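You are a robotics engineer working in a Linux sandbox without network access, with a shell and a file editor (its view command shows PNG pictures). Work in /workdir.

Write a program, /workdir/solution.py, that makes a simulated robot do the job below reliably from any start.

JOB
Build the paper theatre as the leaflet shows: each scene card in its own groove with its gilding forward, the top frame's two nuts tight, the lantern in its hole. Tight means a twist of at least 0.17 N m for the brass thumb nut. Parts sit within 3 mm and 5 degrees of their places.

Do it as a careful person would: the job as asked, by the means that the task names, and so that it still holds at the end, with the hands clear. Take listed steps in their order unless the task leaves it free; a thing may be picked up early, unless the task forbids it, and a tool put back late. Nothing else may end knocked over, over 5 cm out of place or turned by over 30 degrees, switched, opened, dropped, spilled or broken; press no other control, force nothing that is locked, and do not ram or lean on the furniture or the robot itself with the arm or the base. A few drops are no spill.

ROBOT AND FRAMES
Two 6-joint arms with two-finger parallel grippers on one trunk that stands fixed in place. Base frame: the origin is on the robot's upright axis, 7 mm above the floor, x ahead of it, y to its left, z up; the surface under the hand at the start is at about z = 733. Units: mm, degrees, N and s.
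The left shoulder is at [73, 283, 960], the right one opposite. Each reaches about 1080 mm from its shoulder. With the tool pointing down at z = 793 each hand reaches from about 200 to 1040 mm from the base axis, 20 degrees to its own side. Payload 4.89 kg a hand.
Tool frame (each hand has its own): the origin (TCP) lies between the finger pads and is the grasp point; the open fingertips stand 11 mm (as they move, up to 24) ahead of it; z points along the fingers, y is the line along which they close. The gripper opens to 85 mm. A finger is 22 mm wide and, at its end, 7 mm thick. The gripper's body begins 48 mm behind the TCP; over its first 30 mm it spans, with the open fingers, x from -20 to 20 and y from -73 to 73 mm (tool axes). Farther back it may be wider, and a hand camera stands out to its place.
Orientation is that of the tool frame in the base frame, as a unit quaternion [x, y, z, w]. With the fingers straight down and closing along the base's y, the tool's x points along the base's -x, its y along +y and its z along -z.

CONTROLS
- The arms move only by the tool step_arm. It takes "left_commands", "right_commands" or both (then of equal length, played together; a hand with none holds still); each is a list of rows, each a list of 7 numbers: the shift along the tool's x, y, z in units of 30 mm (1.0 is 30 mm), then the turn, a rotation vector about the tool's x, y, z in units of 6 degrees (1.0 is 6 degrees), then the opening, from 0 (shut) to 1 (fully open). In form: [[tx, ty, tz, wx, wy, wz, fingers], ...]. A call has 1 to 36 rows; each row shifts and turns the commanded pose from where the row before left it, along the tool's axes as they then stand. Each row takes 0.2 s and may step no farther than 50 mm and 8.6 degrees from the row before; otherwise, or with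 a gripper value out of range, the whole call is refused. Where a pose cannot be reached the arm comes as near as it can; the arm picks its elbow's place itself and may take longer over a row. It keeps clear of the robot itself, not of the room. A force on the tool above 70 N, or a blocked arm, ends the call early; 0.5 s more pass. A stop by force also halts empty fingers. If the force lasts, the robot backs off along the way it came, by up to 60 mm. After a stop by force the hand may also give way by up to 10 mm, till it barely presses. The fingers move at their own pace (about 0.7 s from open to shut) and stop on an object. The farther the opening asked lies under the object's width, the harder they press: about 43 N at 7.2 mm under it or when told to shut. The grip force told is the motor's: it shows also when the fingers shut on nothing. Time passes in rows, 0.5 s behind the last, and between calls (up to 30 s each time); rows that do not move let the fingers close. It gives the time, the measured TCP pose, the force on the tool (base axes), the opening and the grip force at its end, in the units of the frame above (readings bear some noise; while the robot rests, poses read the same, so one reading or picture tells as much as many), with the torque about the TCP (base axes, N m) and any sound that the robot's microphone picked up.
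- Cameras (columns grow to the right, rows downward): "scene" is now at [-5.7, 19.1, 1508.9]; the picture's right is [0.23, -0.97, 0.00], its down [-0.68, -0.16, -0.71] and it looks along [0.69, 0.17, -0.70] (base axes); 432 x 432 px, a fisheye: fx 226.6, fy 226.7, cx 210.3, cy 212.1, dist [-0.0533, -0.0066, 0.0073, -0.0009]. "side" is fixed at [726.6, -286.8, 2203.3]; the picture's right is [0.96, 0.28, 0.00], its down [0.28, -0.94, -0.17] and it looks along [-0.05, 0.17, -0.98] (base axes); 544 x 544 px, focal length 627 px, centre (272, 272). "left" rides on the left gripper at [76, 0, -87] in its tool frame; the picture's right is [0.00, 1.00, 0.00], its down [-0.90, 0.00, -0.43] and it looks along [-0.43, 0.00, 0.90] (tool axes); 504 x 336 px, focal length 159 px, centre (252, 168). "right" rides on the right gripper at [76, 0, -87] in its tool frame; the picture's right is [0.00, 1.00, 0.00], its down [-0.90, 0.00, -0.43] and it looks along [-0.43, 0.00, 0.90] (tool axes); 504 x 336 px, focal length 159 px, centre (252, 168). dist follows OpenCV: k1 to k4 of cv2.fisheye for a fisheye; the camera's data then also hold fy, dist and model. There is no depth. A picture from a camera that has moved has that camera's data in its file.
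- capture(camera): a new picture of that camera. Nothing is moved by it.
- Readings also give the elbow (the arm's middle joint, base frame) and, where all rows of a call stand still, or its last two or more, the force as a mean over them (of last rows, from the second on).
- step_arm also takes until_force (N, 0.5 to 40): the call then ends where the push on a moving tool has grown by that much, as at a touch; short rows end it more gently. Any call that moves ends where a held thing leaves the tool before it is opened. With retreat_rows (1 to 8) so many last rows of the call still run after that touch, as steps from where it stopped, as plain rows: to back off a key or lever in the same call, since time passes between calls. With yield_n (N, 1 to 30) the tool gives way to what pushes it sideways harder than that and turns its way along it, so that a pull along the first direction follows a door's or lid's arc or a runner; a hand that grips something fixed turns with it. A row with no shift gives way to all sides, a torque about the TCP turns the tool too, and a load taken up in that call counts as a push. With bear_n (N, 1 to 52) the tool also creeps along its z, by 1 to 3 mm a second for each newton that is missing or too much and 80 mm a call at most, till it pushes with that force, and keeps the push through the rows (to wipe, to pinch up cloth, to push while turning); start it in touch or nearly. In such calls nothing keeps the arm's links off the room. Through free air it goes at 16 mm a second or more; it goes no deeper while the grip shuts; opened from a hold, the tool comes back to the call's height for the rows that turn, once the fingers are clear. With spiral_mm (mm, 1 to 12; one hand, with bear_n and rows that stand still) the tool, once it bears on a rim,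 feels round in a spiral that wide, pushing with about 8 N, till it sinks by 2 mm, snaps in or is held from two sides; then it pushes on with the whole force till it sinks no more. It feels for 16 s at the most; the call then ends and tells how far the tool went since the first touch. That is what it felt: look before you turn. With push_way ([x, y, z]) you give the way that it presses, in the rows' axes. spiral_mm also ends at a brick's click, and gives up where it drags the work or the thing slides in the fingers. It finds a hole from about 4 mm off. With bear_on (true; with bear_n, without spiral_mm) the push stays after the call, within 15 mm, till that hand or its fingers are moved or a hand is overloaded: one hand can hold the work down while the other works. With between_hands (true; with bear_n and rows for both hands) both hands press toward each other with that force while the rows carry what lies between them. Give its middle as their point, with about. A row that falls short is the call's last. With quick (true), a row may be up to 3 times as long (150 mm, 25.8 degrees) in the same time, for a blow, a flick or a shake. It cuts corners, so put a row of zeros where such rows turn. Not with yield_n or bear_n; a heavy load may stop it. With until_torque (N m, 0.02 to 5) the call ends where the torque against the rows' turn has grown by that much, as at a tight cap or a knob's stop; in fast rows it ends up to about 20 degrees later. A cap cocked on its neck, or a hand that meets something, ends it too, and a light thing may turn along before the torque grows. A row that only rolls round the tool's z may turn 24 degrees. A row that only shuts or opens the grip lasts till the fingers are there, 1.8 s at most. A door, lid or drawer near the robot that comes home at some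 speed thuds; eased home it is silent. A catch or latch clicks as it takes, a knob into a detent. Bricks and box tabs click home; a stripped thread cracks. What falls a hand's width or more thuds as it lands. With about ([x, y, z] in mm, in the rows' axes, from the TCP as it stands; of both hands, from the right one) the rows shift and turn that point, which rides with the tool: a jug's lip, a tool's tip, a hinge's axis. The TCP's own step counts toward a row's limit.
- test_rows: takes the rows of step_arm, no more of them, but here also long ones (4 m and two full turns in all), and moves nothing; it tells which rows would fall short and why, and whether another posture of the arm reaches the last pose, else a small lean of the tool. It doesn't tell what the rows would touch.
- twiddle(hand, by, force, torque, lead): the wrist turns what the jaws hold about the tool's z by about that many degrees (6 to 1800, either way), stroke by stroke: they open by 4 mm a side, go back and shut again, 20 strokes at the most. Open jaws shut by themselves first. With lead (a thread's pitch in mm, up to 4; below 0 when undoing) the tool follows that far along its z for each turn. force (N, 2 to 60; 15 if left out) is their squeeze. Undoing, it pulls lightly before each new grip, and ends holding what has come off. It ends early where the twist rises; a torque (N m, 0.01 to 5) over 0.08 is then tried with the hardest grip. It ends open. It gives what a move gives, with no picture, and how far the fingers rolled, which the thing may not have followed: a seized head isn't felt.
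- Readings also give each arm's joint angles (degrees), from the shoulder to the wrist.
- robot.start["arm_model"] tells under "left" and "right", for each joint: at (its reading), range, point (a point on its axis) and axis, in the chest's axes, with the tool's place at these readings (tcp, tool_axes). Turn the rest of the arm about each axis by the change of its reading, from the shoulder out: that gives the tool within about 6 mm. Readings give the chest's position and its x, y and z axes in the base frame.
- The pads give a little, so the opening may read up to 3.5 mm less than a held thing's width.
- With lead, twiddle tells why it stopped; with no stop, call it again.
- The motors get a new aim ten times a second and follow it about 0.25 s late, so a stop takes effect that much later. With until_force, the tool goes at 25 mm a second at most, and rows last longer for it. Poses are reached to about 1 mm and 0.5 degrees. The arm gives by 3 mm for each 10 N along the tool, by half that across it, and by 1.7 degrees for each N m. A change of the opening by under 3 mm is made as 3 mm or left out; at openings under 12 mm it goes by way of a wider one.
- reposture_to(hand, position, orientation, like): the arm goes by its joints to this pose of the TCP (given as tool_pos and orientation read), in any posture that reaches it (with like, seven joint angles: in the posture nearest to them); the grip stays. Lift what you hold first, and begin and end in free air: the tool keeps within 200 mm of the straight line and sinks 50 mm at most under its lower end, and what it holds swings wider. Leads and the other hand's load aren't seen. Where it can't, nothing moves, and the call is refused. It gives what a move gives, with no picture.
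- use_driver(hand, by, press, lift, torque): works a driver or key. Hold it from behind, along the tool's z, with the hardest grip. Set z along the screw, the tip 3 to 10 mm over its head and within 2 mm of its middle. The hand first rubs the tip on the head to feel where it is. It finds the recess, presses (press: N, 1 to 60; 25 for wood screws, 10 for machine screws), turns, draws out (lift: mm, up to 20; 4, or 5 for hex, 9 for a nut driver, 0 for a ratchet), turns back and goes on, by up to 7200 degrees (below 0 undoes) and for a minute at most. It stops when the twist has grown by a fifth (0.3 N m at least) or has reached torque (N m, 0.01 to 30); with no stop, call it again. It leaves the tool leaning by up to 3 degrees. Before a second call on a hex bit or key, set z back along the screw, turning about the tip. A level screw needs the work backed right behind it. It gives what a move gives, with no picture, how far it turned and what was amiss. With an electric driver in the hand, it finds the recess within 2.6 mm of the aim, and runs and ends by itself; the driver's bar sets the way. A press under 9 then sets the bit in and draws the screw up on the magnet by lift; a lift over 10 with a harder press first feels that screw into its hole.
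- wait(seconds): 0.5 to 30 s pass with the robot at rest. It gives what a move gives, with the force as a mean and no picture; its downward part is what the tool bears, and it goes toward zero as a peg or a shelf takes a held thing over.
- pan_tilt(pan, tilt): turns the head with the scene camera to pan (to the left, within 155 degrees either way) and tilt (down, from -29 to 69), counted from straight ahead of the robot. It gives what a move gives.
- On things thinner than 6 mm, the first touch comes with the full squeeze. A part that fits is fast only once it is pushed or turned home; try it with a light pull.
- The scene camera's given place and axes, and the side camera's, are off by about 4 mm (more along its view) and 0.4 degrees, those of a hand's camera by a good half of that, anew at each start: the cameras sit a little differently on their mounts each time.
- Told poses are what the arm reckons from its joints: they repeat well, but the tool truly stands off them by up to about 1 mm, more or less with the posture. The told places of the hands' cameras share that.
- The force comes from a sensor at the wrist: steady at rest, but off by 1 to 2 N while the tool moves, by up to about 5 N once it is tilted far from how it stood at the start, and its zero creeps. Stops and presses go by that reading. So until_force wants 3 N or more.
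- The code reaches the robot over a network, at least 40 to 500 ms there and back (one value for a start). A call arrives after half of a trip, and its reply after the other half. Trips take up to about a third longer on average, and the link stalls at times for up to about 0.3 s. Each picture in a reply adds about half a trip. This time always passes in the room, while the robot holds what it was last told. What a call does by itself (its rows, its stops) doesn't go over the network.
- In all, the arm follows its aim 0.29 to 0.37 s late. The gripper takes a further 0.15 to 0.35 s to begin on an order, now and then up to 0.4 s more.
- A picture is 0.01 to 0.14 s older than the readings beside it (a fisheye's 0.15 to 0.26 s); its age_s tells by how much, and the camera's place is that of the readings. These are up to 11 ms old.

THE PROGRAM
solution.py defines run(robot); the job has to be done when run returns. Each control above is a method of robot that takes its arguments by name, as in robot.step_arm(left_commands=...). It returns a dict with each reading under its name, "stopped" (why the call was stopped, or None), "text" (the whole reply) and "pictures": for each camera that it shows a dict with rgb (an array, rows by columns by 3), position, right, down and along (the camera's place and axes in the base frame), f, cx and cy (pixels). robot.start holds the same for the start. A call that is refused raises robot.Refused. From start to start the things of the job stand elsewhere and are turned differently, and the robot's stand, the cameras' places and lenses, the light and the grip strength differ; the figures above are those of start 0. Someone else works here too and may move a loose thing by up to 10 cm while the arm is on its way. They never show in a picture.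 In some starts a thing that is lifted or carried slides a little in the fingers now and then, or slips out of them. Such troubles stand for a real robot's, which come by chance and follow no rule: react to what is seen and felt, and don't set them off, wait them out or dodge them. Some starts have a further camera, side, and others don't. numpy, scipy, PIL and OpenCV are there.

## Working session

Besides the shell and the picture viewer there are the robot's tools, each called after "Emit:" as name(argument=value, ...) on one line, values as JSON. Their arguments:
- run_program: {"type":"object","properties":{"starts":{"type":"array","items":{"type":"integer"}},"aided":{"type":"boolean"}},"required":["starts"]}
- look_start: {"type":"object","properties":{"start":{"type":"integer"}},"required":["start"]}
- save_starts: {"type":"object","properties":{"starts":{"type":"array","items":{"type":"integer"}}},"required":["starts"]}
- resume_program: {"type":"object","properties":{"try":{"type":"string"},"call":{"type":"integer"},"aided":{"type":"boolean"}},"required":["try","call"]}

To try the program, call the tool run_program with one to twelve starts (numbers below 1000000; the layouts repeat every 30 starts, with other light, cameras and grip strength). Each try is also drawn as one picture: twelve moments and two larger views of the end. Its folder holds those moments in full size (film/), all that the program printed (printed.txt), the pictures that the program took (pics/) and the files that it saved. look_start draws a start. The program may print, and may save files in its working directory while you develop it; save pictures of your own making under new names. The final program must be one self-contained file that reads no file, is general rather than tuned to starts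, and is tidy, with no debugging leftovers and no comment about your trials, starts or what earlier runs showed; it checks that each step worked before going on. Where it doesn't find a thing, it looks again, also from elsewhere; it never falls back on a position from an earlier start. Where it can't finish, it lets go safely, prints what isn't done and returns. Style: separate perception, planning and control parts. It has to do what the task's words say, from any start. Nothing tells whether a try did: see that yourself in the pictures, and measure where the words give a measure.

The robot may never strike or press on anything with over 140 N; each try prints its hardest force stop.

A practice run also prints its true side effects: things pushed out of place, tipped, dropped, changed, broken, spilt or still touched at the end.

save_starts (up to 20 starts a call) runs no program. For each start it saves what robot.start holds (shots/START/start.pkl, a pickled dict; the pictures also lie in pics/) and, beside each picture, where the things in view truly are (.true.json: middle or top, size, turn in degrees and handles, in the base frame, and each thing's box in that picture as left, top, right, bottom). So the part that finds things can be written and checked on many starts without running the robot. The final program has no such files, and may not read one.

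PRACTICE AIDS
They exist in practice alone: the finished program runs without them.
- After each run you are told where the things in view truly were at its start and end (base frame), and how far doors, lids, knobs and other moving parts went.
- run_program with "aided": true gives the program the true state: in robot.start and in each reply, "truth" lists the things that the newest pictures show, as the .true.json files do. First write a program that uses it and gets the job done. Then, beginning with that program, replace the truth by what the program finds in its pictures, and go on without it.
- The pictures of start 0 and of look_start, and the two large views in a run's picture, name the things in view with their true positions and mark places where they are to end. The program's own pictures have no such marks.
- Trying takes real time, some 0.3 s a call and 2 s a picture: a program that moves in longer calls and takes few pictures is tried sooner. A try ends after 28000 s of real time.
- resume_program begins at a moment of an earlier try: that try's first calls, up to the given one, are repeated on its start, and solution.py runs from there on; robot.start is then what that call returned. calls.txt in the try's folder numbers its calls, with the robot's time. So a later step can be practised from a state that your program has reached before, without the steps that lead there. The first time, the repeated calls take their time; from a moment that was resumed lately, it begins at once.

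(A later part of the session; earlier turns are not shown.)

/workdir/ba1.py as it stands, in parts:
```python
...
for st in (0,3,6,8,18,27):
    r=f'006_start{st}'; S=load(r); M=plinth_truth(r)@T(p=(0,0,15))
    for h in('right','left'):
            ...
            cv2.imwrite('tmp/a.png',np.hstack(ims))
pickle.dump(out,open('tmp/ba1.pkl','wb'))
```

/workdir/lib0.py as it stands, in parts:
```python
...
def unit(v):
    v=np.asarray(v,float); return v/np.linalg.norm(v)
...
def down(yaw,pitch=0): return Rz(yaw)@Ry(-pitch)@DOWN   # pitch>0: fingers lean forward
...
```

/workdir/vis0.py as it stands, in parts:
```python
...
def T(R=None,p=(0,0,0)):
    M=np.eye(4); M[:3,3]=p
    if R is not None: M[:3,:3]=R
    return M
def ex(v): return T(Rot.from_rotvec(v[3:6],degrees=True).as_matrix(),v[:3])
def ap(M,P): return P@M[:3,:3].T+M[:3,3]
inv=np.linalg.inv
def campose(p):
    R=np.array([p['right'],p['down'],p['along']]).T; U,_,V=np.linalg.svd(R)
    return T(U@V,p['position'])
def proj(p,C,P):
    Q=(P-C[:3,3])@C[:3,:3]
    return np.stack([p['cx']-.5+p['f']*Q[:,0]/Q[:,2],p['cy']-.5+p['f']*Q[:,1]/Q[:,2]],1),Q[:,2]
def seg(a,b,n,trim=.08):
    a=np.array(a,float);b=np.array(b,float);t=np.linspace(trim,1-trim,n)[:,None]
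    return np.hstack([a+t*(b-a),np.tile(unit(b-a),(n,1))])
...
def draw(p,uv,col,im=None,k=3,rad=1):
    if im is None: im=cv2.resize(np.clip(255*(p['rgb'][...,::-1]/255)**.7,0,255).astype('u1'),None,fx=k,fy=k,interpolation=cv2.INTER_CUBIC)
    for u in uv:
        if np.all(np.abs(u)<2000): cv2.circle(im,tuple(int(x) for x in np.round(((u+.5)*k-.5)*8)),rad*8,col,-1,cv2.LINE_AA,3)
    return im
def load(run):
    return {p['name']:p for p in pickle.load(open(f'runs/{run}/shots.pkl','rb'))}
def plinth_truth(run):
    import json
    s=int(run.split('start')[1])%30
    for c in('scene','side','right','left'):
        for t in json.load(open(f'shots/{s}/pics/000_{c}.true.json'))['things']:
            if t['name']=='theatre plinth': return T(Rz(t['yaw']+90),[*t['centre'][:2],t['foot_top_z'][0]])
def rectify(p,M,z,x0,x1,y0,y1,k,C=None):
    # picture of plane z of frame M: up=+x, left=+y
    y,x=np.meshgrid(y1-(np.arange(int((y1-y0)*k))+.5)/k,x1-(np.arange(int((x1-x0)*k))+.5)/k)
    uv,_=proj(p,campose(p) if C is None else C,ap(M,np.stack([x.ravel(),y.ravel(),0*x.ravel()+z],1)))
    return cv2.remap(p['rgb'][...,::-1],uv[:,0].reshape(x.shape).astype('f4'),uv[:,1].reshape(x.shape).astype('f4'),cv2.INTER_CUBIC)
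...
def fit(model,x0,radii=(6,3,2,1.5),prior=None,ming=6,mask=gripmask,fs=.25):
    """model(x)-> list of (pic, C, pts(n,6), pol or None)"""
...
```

View /workdir/tmp/a.png

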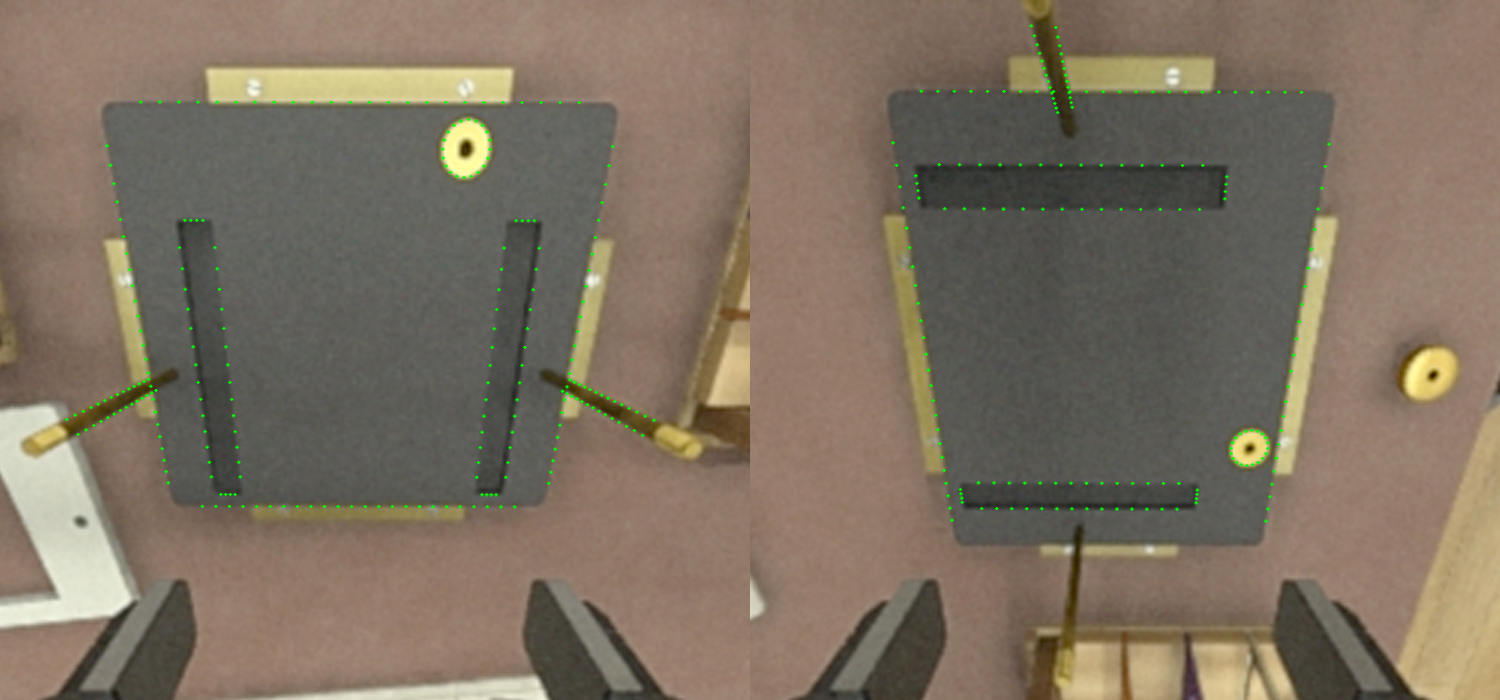

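```bash
cd /workdir; python3 - <<'E'
from vis0 import *
np.set_printoptions(precision=3,suppress=True,linewidth=200)
# told camera pose in told tool frame
for h in('left','right'):
    A=[]
    for st in (18,27,6,3):
        for n,p in load(f'006_start{st}').items():
            if p['hand']==h:
                M=inv(T(p['tool'][1],p['tool'][0]))@campose(p); A.append(np.r_[M[:3,3],M[:3,0],M[:3,2]])
    A=np.array(A); print(h,A.mean(0),A.std(0))
B=pickle.load(open('tmp/ba1.pkl','rb'))
S=load('006_start27')
ims=[]
for n in('right_g100','right_g16'):
    p=S[n]; k=5
    im=cv2.resize(np.clip(255*(p['rgb'][150:,200:,::-1]/255)**.55,0,255).astype('u1'),None,fx=k,fy=k,interpolation=cv2.INTER_CUBIC)
    for x in range(200,504,20): cv2.line(im,((x-200)*k+2,0),((x-200)*k+2,12),(0,0,255)); cv2.putText(im,str(x),((x-200)*k+4,22),0,.4,(0,0,255))
    for y in range(160,336,20): cv2.line(im,(0,(y-150)*k+2),(12,(y-150)*k+2),(0,0,255)); cv2.putText(im,str(y),(14,(y-150)*k+6),0,.4,(0,0,255))
    ims.append(im)
cv2.imwrite('tmp/a.png',ims[0]);cv2.imwrite('tmp/b.png',cv2.resize(ims[1],None,fx=.6,fy=.6))
E
```

```text
left [ 74.816   0.143 -88.16    0.      1.     -0.001  -0.43    0.001   0.903] [0.183 0.168 0.163 0.001 0.    0.002 0.001 0.001 0.001]
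right [ 76.081   0.509 -85.966   0.      1.     -0.     -0.43    0.      0.903] [0.176 0.16  0.184 0.001 0.    0.002 0.001 0.001 0.001]
```

View /workdir/tmp/a.png

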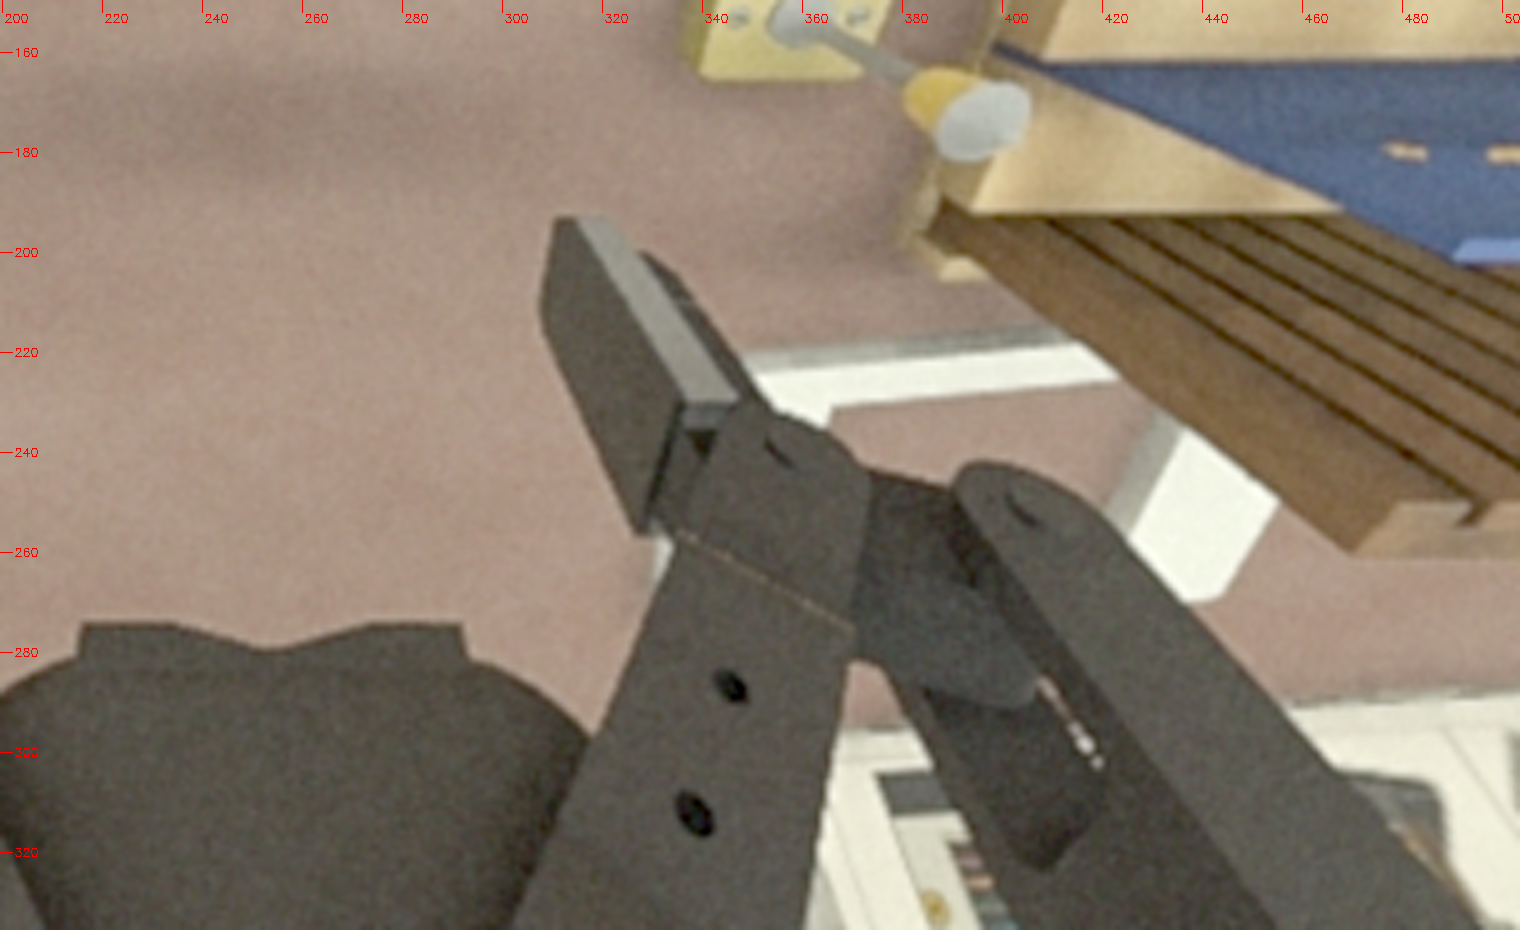

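View /workdir/tmp/b.png

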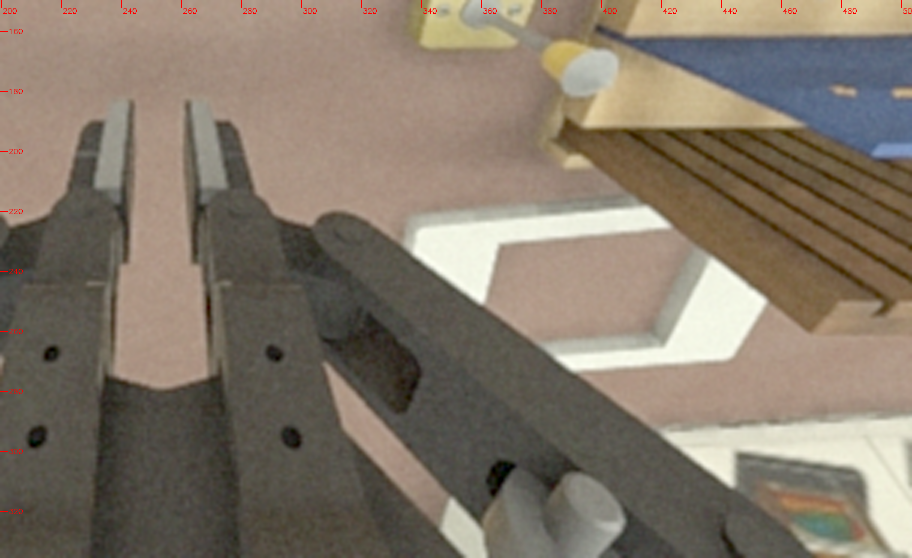

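```bash
cd /workdir; cat > ba2.py <<'E'
from vis0 import *
np.set_printoptions(precision=2,suppress=True,linewidth=200)
B=pickle.load(open('tmp/ba1.pkl','rb'))
RC=np.array([[0,1,0],[-.9026,0,-.4305],[-.4305,0,.9026]]).T; U,_,V=np.linalg.svd(RC); RC=U@V
MT={'left':T(RC,[74.82,.14,-88.16]),'right':T(RC,[76.08,.51,-85.97])}
L=[((312,193),(319,193),11,11,3),((310.2,196),(307.8,208),9,-7,5),((310,220),(325.5,253),-11,-11,10),((333,263),(318.5,294),15,15,10),
   ((275,274.2),(290,274.2),20,20,5),((258,278.8),(270,275.6),20,20,4),((425,257),(492,331.5),13,13,14),((368.5,288),(361.5,330),19,19,8),((298,282.6),(313,293.5),22,22,0),((331.5,203),(350,227.5),7,7,6)]
L=[l for l in L if l[4]]
C=MT['right']@ex(B[27,'right'][4:10])
def back(u,x):
    d=C[:3,:3]@[(u[0]-251.5)/158.9,(u[1]-167.5)/158.9,1]; return C[:3,3]+d*(x-C[0,3])/d[0]
G0=np.array([[back(a,xa),back(b,xb)] for a,b,xa,xb,n in L]); print(G0.reshape(-1,6))
def gmodel(G):
    E=np.vstack([seg(a,b,l[4],0) for (a,b),l in zip(G,L)]); F=E*[1,-1,1,-1,1,-1]
    return np.vstack([E,F])
allmask=lambda p,uv:(uv[:,1]<332)&(uv[:,0]>3)&(uv[:,0]<500)
D={}
for st in (0,3,6,8,18,27):
    S=load(f'006_start{st}')
    for h in('right','left'): D[st,h]=[S[f'{h}_pl{k}'] for k in (1,4,8)]
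def basis(a,b):
    c=np.array([75.5,0,-87]); n=unit(np.cross(a-c,b-c)); return [n,unit(a-c),n,unit(b-c)]
BS=[basis(*g) for g in G0]
def Gof(x):
    x=x.reshape(-1,4); return np.array([[g[0]+q[0]*b[0]+q[1]*b[1],g[1]+q[2]*b[2]+q[3]*b[3]] for g,q,b in zip(G0,x,BS)])
keys=list(D); n=len(L)*4
def model(x):
    E=gmodel(Gof(x[:n])); o=[]
    for i,k in enumerate(keys):
        Ck=MT[k[1]]@ex(B[k][4:10]+x[n+6*i:n+6*i+6])
        for p in D[k][:2]: o.append((p,Ck,E,None))
    return o
pr=np.r_[[.3,.15,.3,.15]*len(L),[1.5,1.5,1.5,12,12,8]*len(keys)]
x,R,obs=fit(model,np.zeros(len(pr)),radii=(3,2,1.5),prior=pr,mask=allmask,ming=8)
print(x[:n].reshape(-1,4)); G=Gof(x[:n]); print(G.reshape(-1,6))
for i,k in enumerate(keys): print(k,x[n+6*i:n+6*i+6],np.median(np.abs(R[2*i])).round(2))
pickle.dump((G,L),open('tmp/grip.pkl','wb'))
E=gmodel(G)
for k in keys:
    x,R,_=fit(lambda x:[(p,MT[k[1]]@ex(x),E,None) for p in D[k]],np.zeros(6),radii=(12,6,3,2,1.5),mask=allmask,ming=8,prior=np.full(6,.05))
    d=inv(MT[k[1]]@ex(B[k][4:10])); e=MT[k[1]]@ex(x)@d
    print(k,'sil-BA',x-B[k][4:10],'at tip',ap(e,np.array([[0,0,20.],[0,0,100]]))-[[0,0,20.],[0,0,100]] if 0 else (ap(e,np.array([[0,0,20.]]))-[0,0,20.]),np.median(np.abs(np.concatenate(R))).round(2))
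p=D[k][0]; cv2.imwrite('tmp/a.png',draw(p,proj(p,MT[k[1]]@ex(x),E[:,:3])[0],(0,255,0))[500:])
E
time python3 ba2.py
```

```text
[[ 11.    42.71   8.23  11.    47.74   8.26]
 [  9.    41.46   7.38  -7.    44.16  13.56]
 [-11.    43.6    4.62 -11.    43.94 -22.63]
 [ 15.    31.89 -46.07  15.    22.05 -56.84]
 [ 20.     7.52 -53.42  20.    12.67 -53.4 ]
 [ 20.     1.64 -54.92  20.     5.76 -53.88]
 [ 13.    73.41 -41.97  13.    70.16 -65.3 ]
 [ 19.    37.48 -57.05  19.    28.92 -67.15]
 [  7.    54.76   2.04   7.    55.32 -19.97]]
[[ 0.52 -0.46  0.37 -0.82]
 [ 0.28  2.24  0.27 -1.38]
 [ 0.63  0.33  0.97  0.34]
 [-0.03 -3.78 -0.48 -3.02]
 [ 0.78 10.14  0.8  10.38]
 [ 0.64  9.64  0.56  9.77]
 [ 0.53  0.27  0.36  1.57]
 [-0.15  0.55 -0.13  0.53]
 [-0.66 -0.62 -0.43 -0.23]]
[[ 10.82  42.56   7.59  11.12  47.43   7.42]
 [  7.79  41.96   9.22  -6.17  43.47  12.66]
 [-11.5   43.15   4.84 -11.69  43.2  -22.45]
 [ 17.87  30.4  -48.03  17.54  21.47 -58.45]
 [ 10.98   8.69 -48.87  10.87  14.66 -48.81]
 [ 11.35   2.02 -50.64  11.37   6.75 -49.37]
 [ 12.46  73.24 -41.81  11.72  71.06 -64.92]
 [ 18.61  37.87 -56.92  18.57  29.25 -67.08]
 [  7.76  55.     1.61   7.42  55.53 -20.1 ]]
(0, 'right') [ 0.3  -0.04  0.02 -0.01 -0.29  0.68] 0.1
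(0, 'left') [ 0.42  0.38  0.91  0.13 -0.17  0.3 ] 0.09
(3, 'right') [ 0.27 -0.21 -0.58 -0.13 -0.   -0.16] 0.12
(3, 'left') [ 0.43 -0.05 -0.08 -0.01  0.04 -0.39] 0.09
(6, 'right') [ 0.2   0.28 -0.52 -0.01 -0.07  0.18] 0.15
(6, 'left') [ 0.23 -0.21  0.6   0.    0.01 -0.12] 0.07
(8, 'right') [-0.09 -0.57  0.09 -0.01  0.    0.03] 0.18
(8, 'left') [-0.1  -0.34  1.01  0.   -0.02  0.12] 0.13
(18, 'right') [-0.15  0.35 -0.08  0.    0.03 -0.03] 0.11
(18, 'left') [ 0.16  0.19  0.43  0.   -0.16  0.52] 0.11
(27, 'right') [-0.27  0.56 -0.53  0.01  0.    0.1 ] 0.09
(27, 'left') [-0.26 -0.06  0.37  0.01  0.03  0.07] 0.09
(0, 'right') sil-BA [ 0.3  -0.11  0.05 -0.07 -0.3   0.66] at tip [[-0.06 -0.63 -0.  ]] 0.07
(0, 'left') sil-BA [ 0.42  0.38  0.89  0.14 -0.18  0.28] at tip [[-0.49 -0.11  0.83]] 0.09
(3, 'right') sil-BA [ 0.29 -0.21 -0.58 -0.14 -0.02 -0.17] at tip [[ 0.18  0.32 -0.63]] 0.11
(3, 'left') sil-BA [ 0.41 -0.15 -0.02 -0.1   0.05 -0.41] at tip [[-0.02  0.66 -0.08]] 0.1
(6, 'right') sil-BA [ 0.24  0.28 -0.52 -0.02 -0.11  0.16] at tip [[-0.06 -0.06 -0.61]] 0.11
(6, 'left') sil-BA [ 0.21 -0.2   0.59  0.01  0.01 -0.13] at tip [[-0.05  0.28  0.64]] 0.08
(8, 'right') sil-BA [-0.09 -0.63  0.15 -0.08  0.    0.03] at tip [[ 0.36 -0.09  0.3 ]] 0.13
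(8, 'left') sil-BA [ 6.6   2.07 -2.08  0.6  -2.55  1.43] at tip [[ 0.19  0.47 -2.07]] 0.45
(18, 'right') sil-BA [-0.16  0.42 -0.12  0.06  0.03 -0.05] at tip [[-0.21 -0.07 -0.21]] 0.1
(18, 'left') sil-BA [ 0.2   0.26  0.39  0.06 -0.19  0.5 ] at tip [[-0.32 -0.44  0.32]] 0.09
(27, 'right') sil-BA [-0.29  0.63 -0.58  0.07  0.02  0.1 ] at tip [[-0.19 -0.29 -0.7 ]] 0.09
(27, 'left') sil-BA [-0.32  0.    0.32  0.07  0.06  0.05] at tip [[-0.01 -0.21  0.39]] 0.09
real	0m4.304s
user	0m7.545s
sys	0m0.163s
```

View /workdir/tmp/a.png

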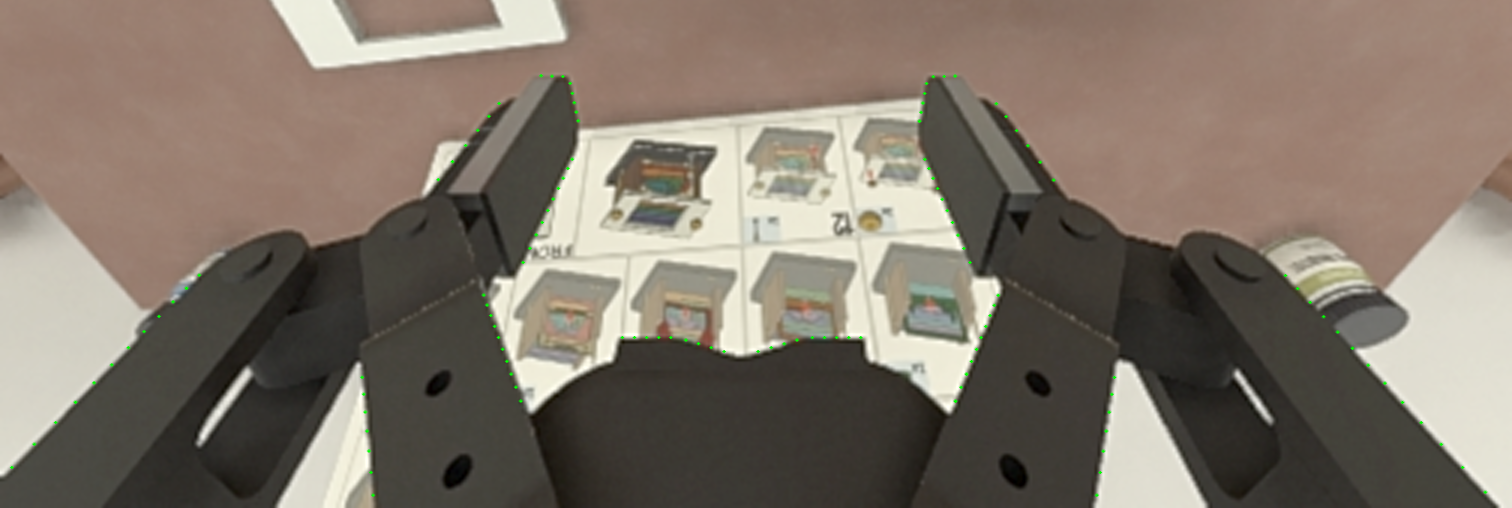

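```bash
cd /workdir; cat > meas.py <<'E'
from vis0 import *
np.set_printoptions(precision=2,suppress=True,linewidth=200)
B=pickle.load(open('tmp/ba1.pkl','rb'))
def PF(st,h):
    x=B[st,h]; return plinth_truth(f'006_start{st}')@T(p=(0,0,15))@ex([*x[:3],x[22],x[23],x[3]])
def CF(p,st): return inv(PF(st,p['hand']))@campose(p)@ex(B[st,p['hand']][4:10])
def rect(p,st,M,z,x0,x1,y0,y1,k,tick=10):
    im=np.clip(255*(rectify(p,M,z,x0,x1,y0,y1,k,CF(p,st))/255)**.7,0,255).astype('u1')
    for y in range(int(np.ceil(y0/tick))*tick,int(y1),tick):
        c=int((y1-y)*k); cv2.line(im,(c,0),(c,8),(0,0,255)); cv2.putText(im,str(y),(c+1,18),0,.33,(0,0,255))
    for x in range(int(np.ceil(x0/tick))*tick,int(x1),tick):
        c=int((x1-x)*k); cv2.line(im,(0,c),(8,c),(0,0,255)); cv2.putText(im,str(x),(9,c+4),0,.33,(0,0,255))
    return im
def pack(rows):
    rs=[]
    for r in rows:
        H=max(i.shape[0] for i in r); rs.append(np.hstack([np.pad(i,((0,H-i.shape[0]),(0,4),(0,0))) for i in r]))
    W=max(i.shape[1] for i in rs); return np.vstack([np.pad(i,((0,4),(0,W-i.shape[1]),(0,0))) for i in rs])
E
python3 - <<'E'
from meas import *
S=load('005_start0'); I=np.eye(4)
for p in S.values(): p['hand']='left' if p['name'][:2] in('lr','lf','nu') else 'right'
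a=rect(S['lr6'],0,I,83.5,25,55,165,305,10)
b=rect(S['frame'],0,I,-8.5,25,205,-410,-180,3.5)
X=T(np.array([[0,0,-1],[0,1,0],[1,0,0.]]))   # plane x=const: up=z
c=rect(S['lant2'],0,X,60.5,-25,65,-380,-330,7)
d=rect(S['nut2'],0,X,-15,-30,10,404,444,9)
cv2.imwrite('tmp/a.png',pack([[a],[b,c,d]]))
E
```

```text
(no output)
```

View /workdir/tmp/a.png

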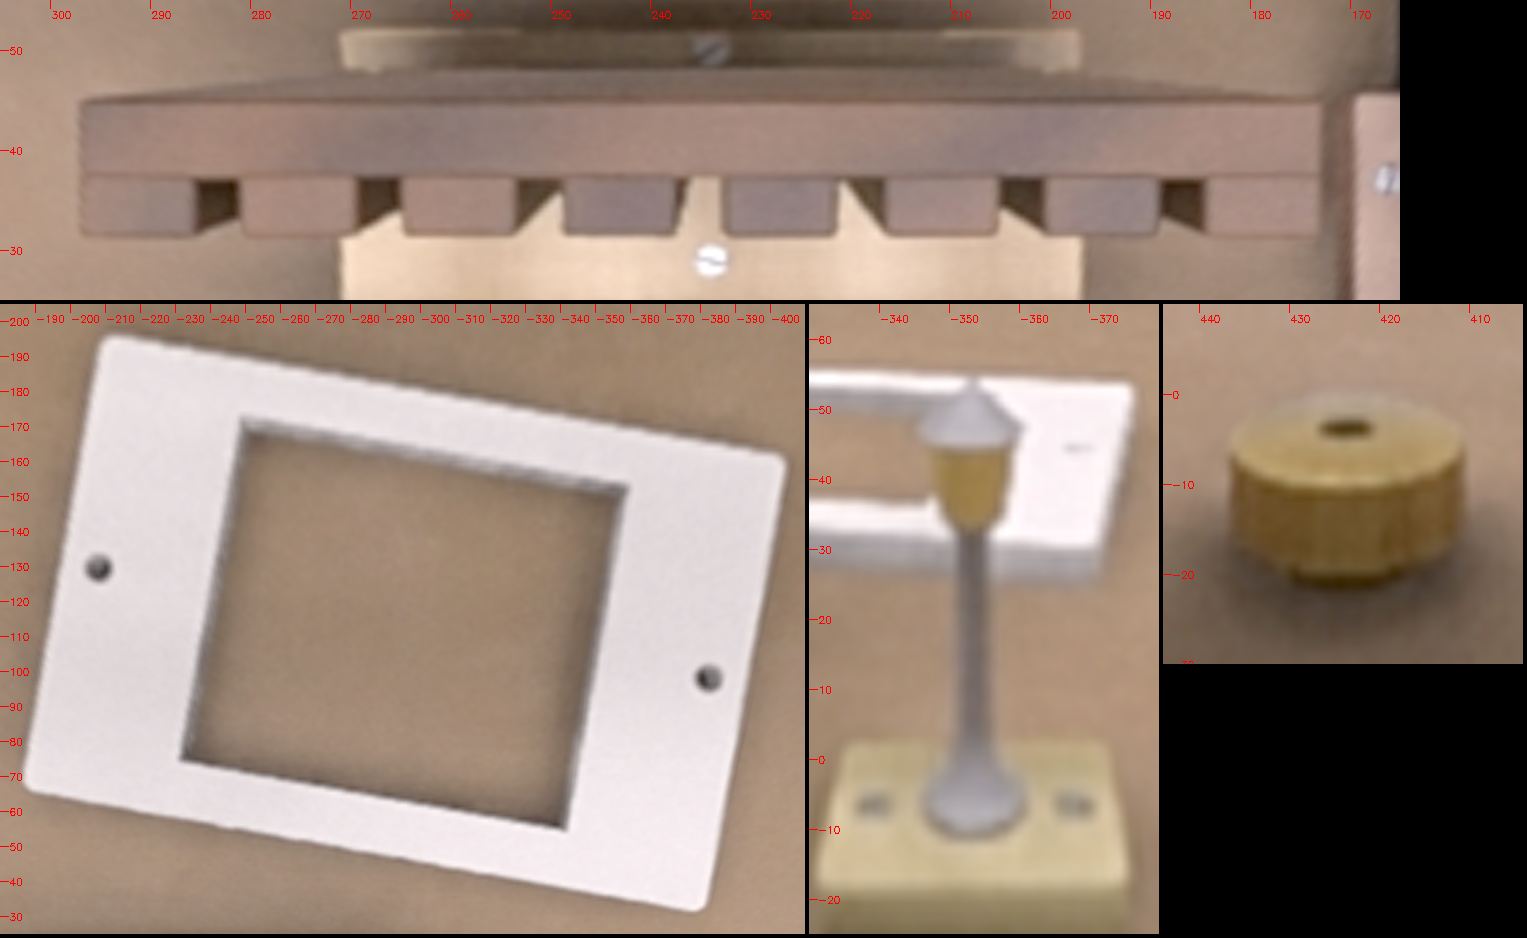

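```bash
cd /workdir; cat > kin0.py <<'E'
from vis0 import *
import json
class Kin:
    def __init__(s,start,h):
        m=start['arm_model'][h]; k=[i for i in range(7) if np.any(m['axis'][i])]
        s.at=np.array(m['at'])[k]; s.rg=np.array(m['range'])[k]; s.p=np.array(m['point'])[k]+start['chest position']; s.a=np.array(m['axis'])[k]
        s.T0=T(np.array(m['tool_axes']).T,np.array(m['tcp'])+start['chest position'])
    def fk(s,q):
        M=np.eye(4);J=[]
        for a,p,d in zip(s.a,s.p,q-s.at):
            J.append((M[:3,:3]@a,ap(M,p))); R=Rot.from_rotvec(a*d,degrees=True).as_matrix(); M=M@T(R,p-R@p)
        M=M@s.T0
        return M,np.array([np.r_[np.cross(a,M[:3,3]-p),a*300] for a,p in J]).T
    def ik(s,G):
        q=s.at.copy()
        for i in range(40):
            M,J=s.fk(q); e=np.r_[G[:3,3]-M[:3,3],300*Rot.from_matrix(G[:3,:3]@M[:3,:3].T).as_rotvec()]
            if np.linalg.norm(e)<.5: return q
            d=np.degrees(np.linalg.solve(J.T@J+25*np.eye(6),J.T@e)); q=np.clip(q+d*min(1,20/np.abs(d).max()),s.rg[:,0],s.rg[:,1])
def things(s):
    th={}
    for c in('scene','side','right','left'):
        for t in json.load(open(f'shots/{s}/pics/000_{c}.true.json'))['things']: th[(t['name'],tuple(t['centre']))]=t
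    return list(th.values())
E
python3 - <<'E'
from kin0 import *
ims=[]
for s in range(30):
    d=pickle.load(open(f'shots/{s}/start.pkl','rb')); K={h:Kin(d,h) for h in('left','right')}
    P=plinth_truth(f'start{s}')@T(p=(0,0,17.5))
    def el(h,x,y,z,yaw):
        q=K[h].ik(P@T(down(yaw),(x,y,z))); return -1 if q is None else int(q[2])
    o=''
    for n,a,b in(('Lwall',(38,235,215),(-10,69,215)),('hill',(-50,235,225),(48,0,225)),('fence',(-11,235,225),(0,0,225)),('sky',(-51,-235,225),(64,0,225)),('Rwall',(-2,-235,215),(-10,-69,215)),('nutL',(16,88,160),(16,88,160)),('nutR',(16,-88,160),(16,-88,160))):
        o+=f" {n} {min(el('left',*a,-90),el('left',*b,-90)):3d}/{min(el('right',*a,90),el('right',*b,90)):3d}"
    if any(max(map(int,w.split('/')))<32 for w in __import__('re').findall(r'-?\d+/ *-?\d+',o)): print(s,o)
    p=d['pictures']['side']; im=p['rgb'][...,::-1]
    L=[t for t in things(s) if t['name']=='leaflet']
    # leaflet from side picture: crop right of plinth
    uv,_=proj(p,campose(p),ap(P,np.array([[330,0,130.]])));c=uv[0].astype(int)
    im=np.pad(im,((150,150),(150,150),(0,0)))[c[1]:c[1]+300,c[0]+50:c[0]+250]
    ims.append(np.rot90(im))
cv2.imwrite('tmp/a.png',np.vstack([np.hstack(ims[i*5:i*5+5]) for i in range(6)]))
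E
```

```text
11  Lwall  23/ -1 hill  -1/ 43 fence  -1/ 31 sky  -1/ 53 Rwall  -1/ 77 nutL  26/ 60 nutR  -1/ 78
15  Lwall  52/ -1 hill  -1/ 30 fence  34/  7 sky  -1/ 49 Rwall  -1/ 75 nutL  53/ 54 nutR  -1/ 76
17  Lwall  77/ -1 hill  56/ -1 fence  66/ -1 sky  24/ 19 Rwall  -1/ 59 nutL  79/ 29 nutR  54/ 60
21  Lwall  37/ -1 hill  -1/ 30 fence  -1/  5 sky  -1/ 46 Rwall  -1/ 73 nutL  39/ 53 nutR  -1/ 73
26  Lwall  75/ -1 hill  52/ -1 fence  63/ -1 sky  18/ 10 Rwall  -1/ 57 nutL  76/ 23 nutR  51/ 57
28  Lwall  57/ -1 hill  20/  6 fence  40/ -1 sky  -1/ 22 Rwall  -1/ 59 nutL  59/ 37 nutR   5/ 59
29  Lwall  41/ -1 hill  -1/ 42 fence   7/ 28 sky  -1/ 46 Rwall  -1/ 72 nutL  44/ 56 nutR  -1/ 72
```

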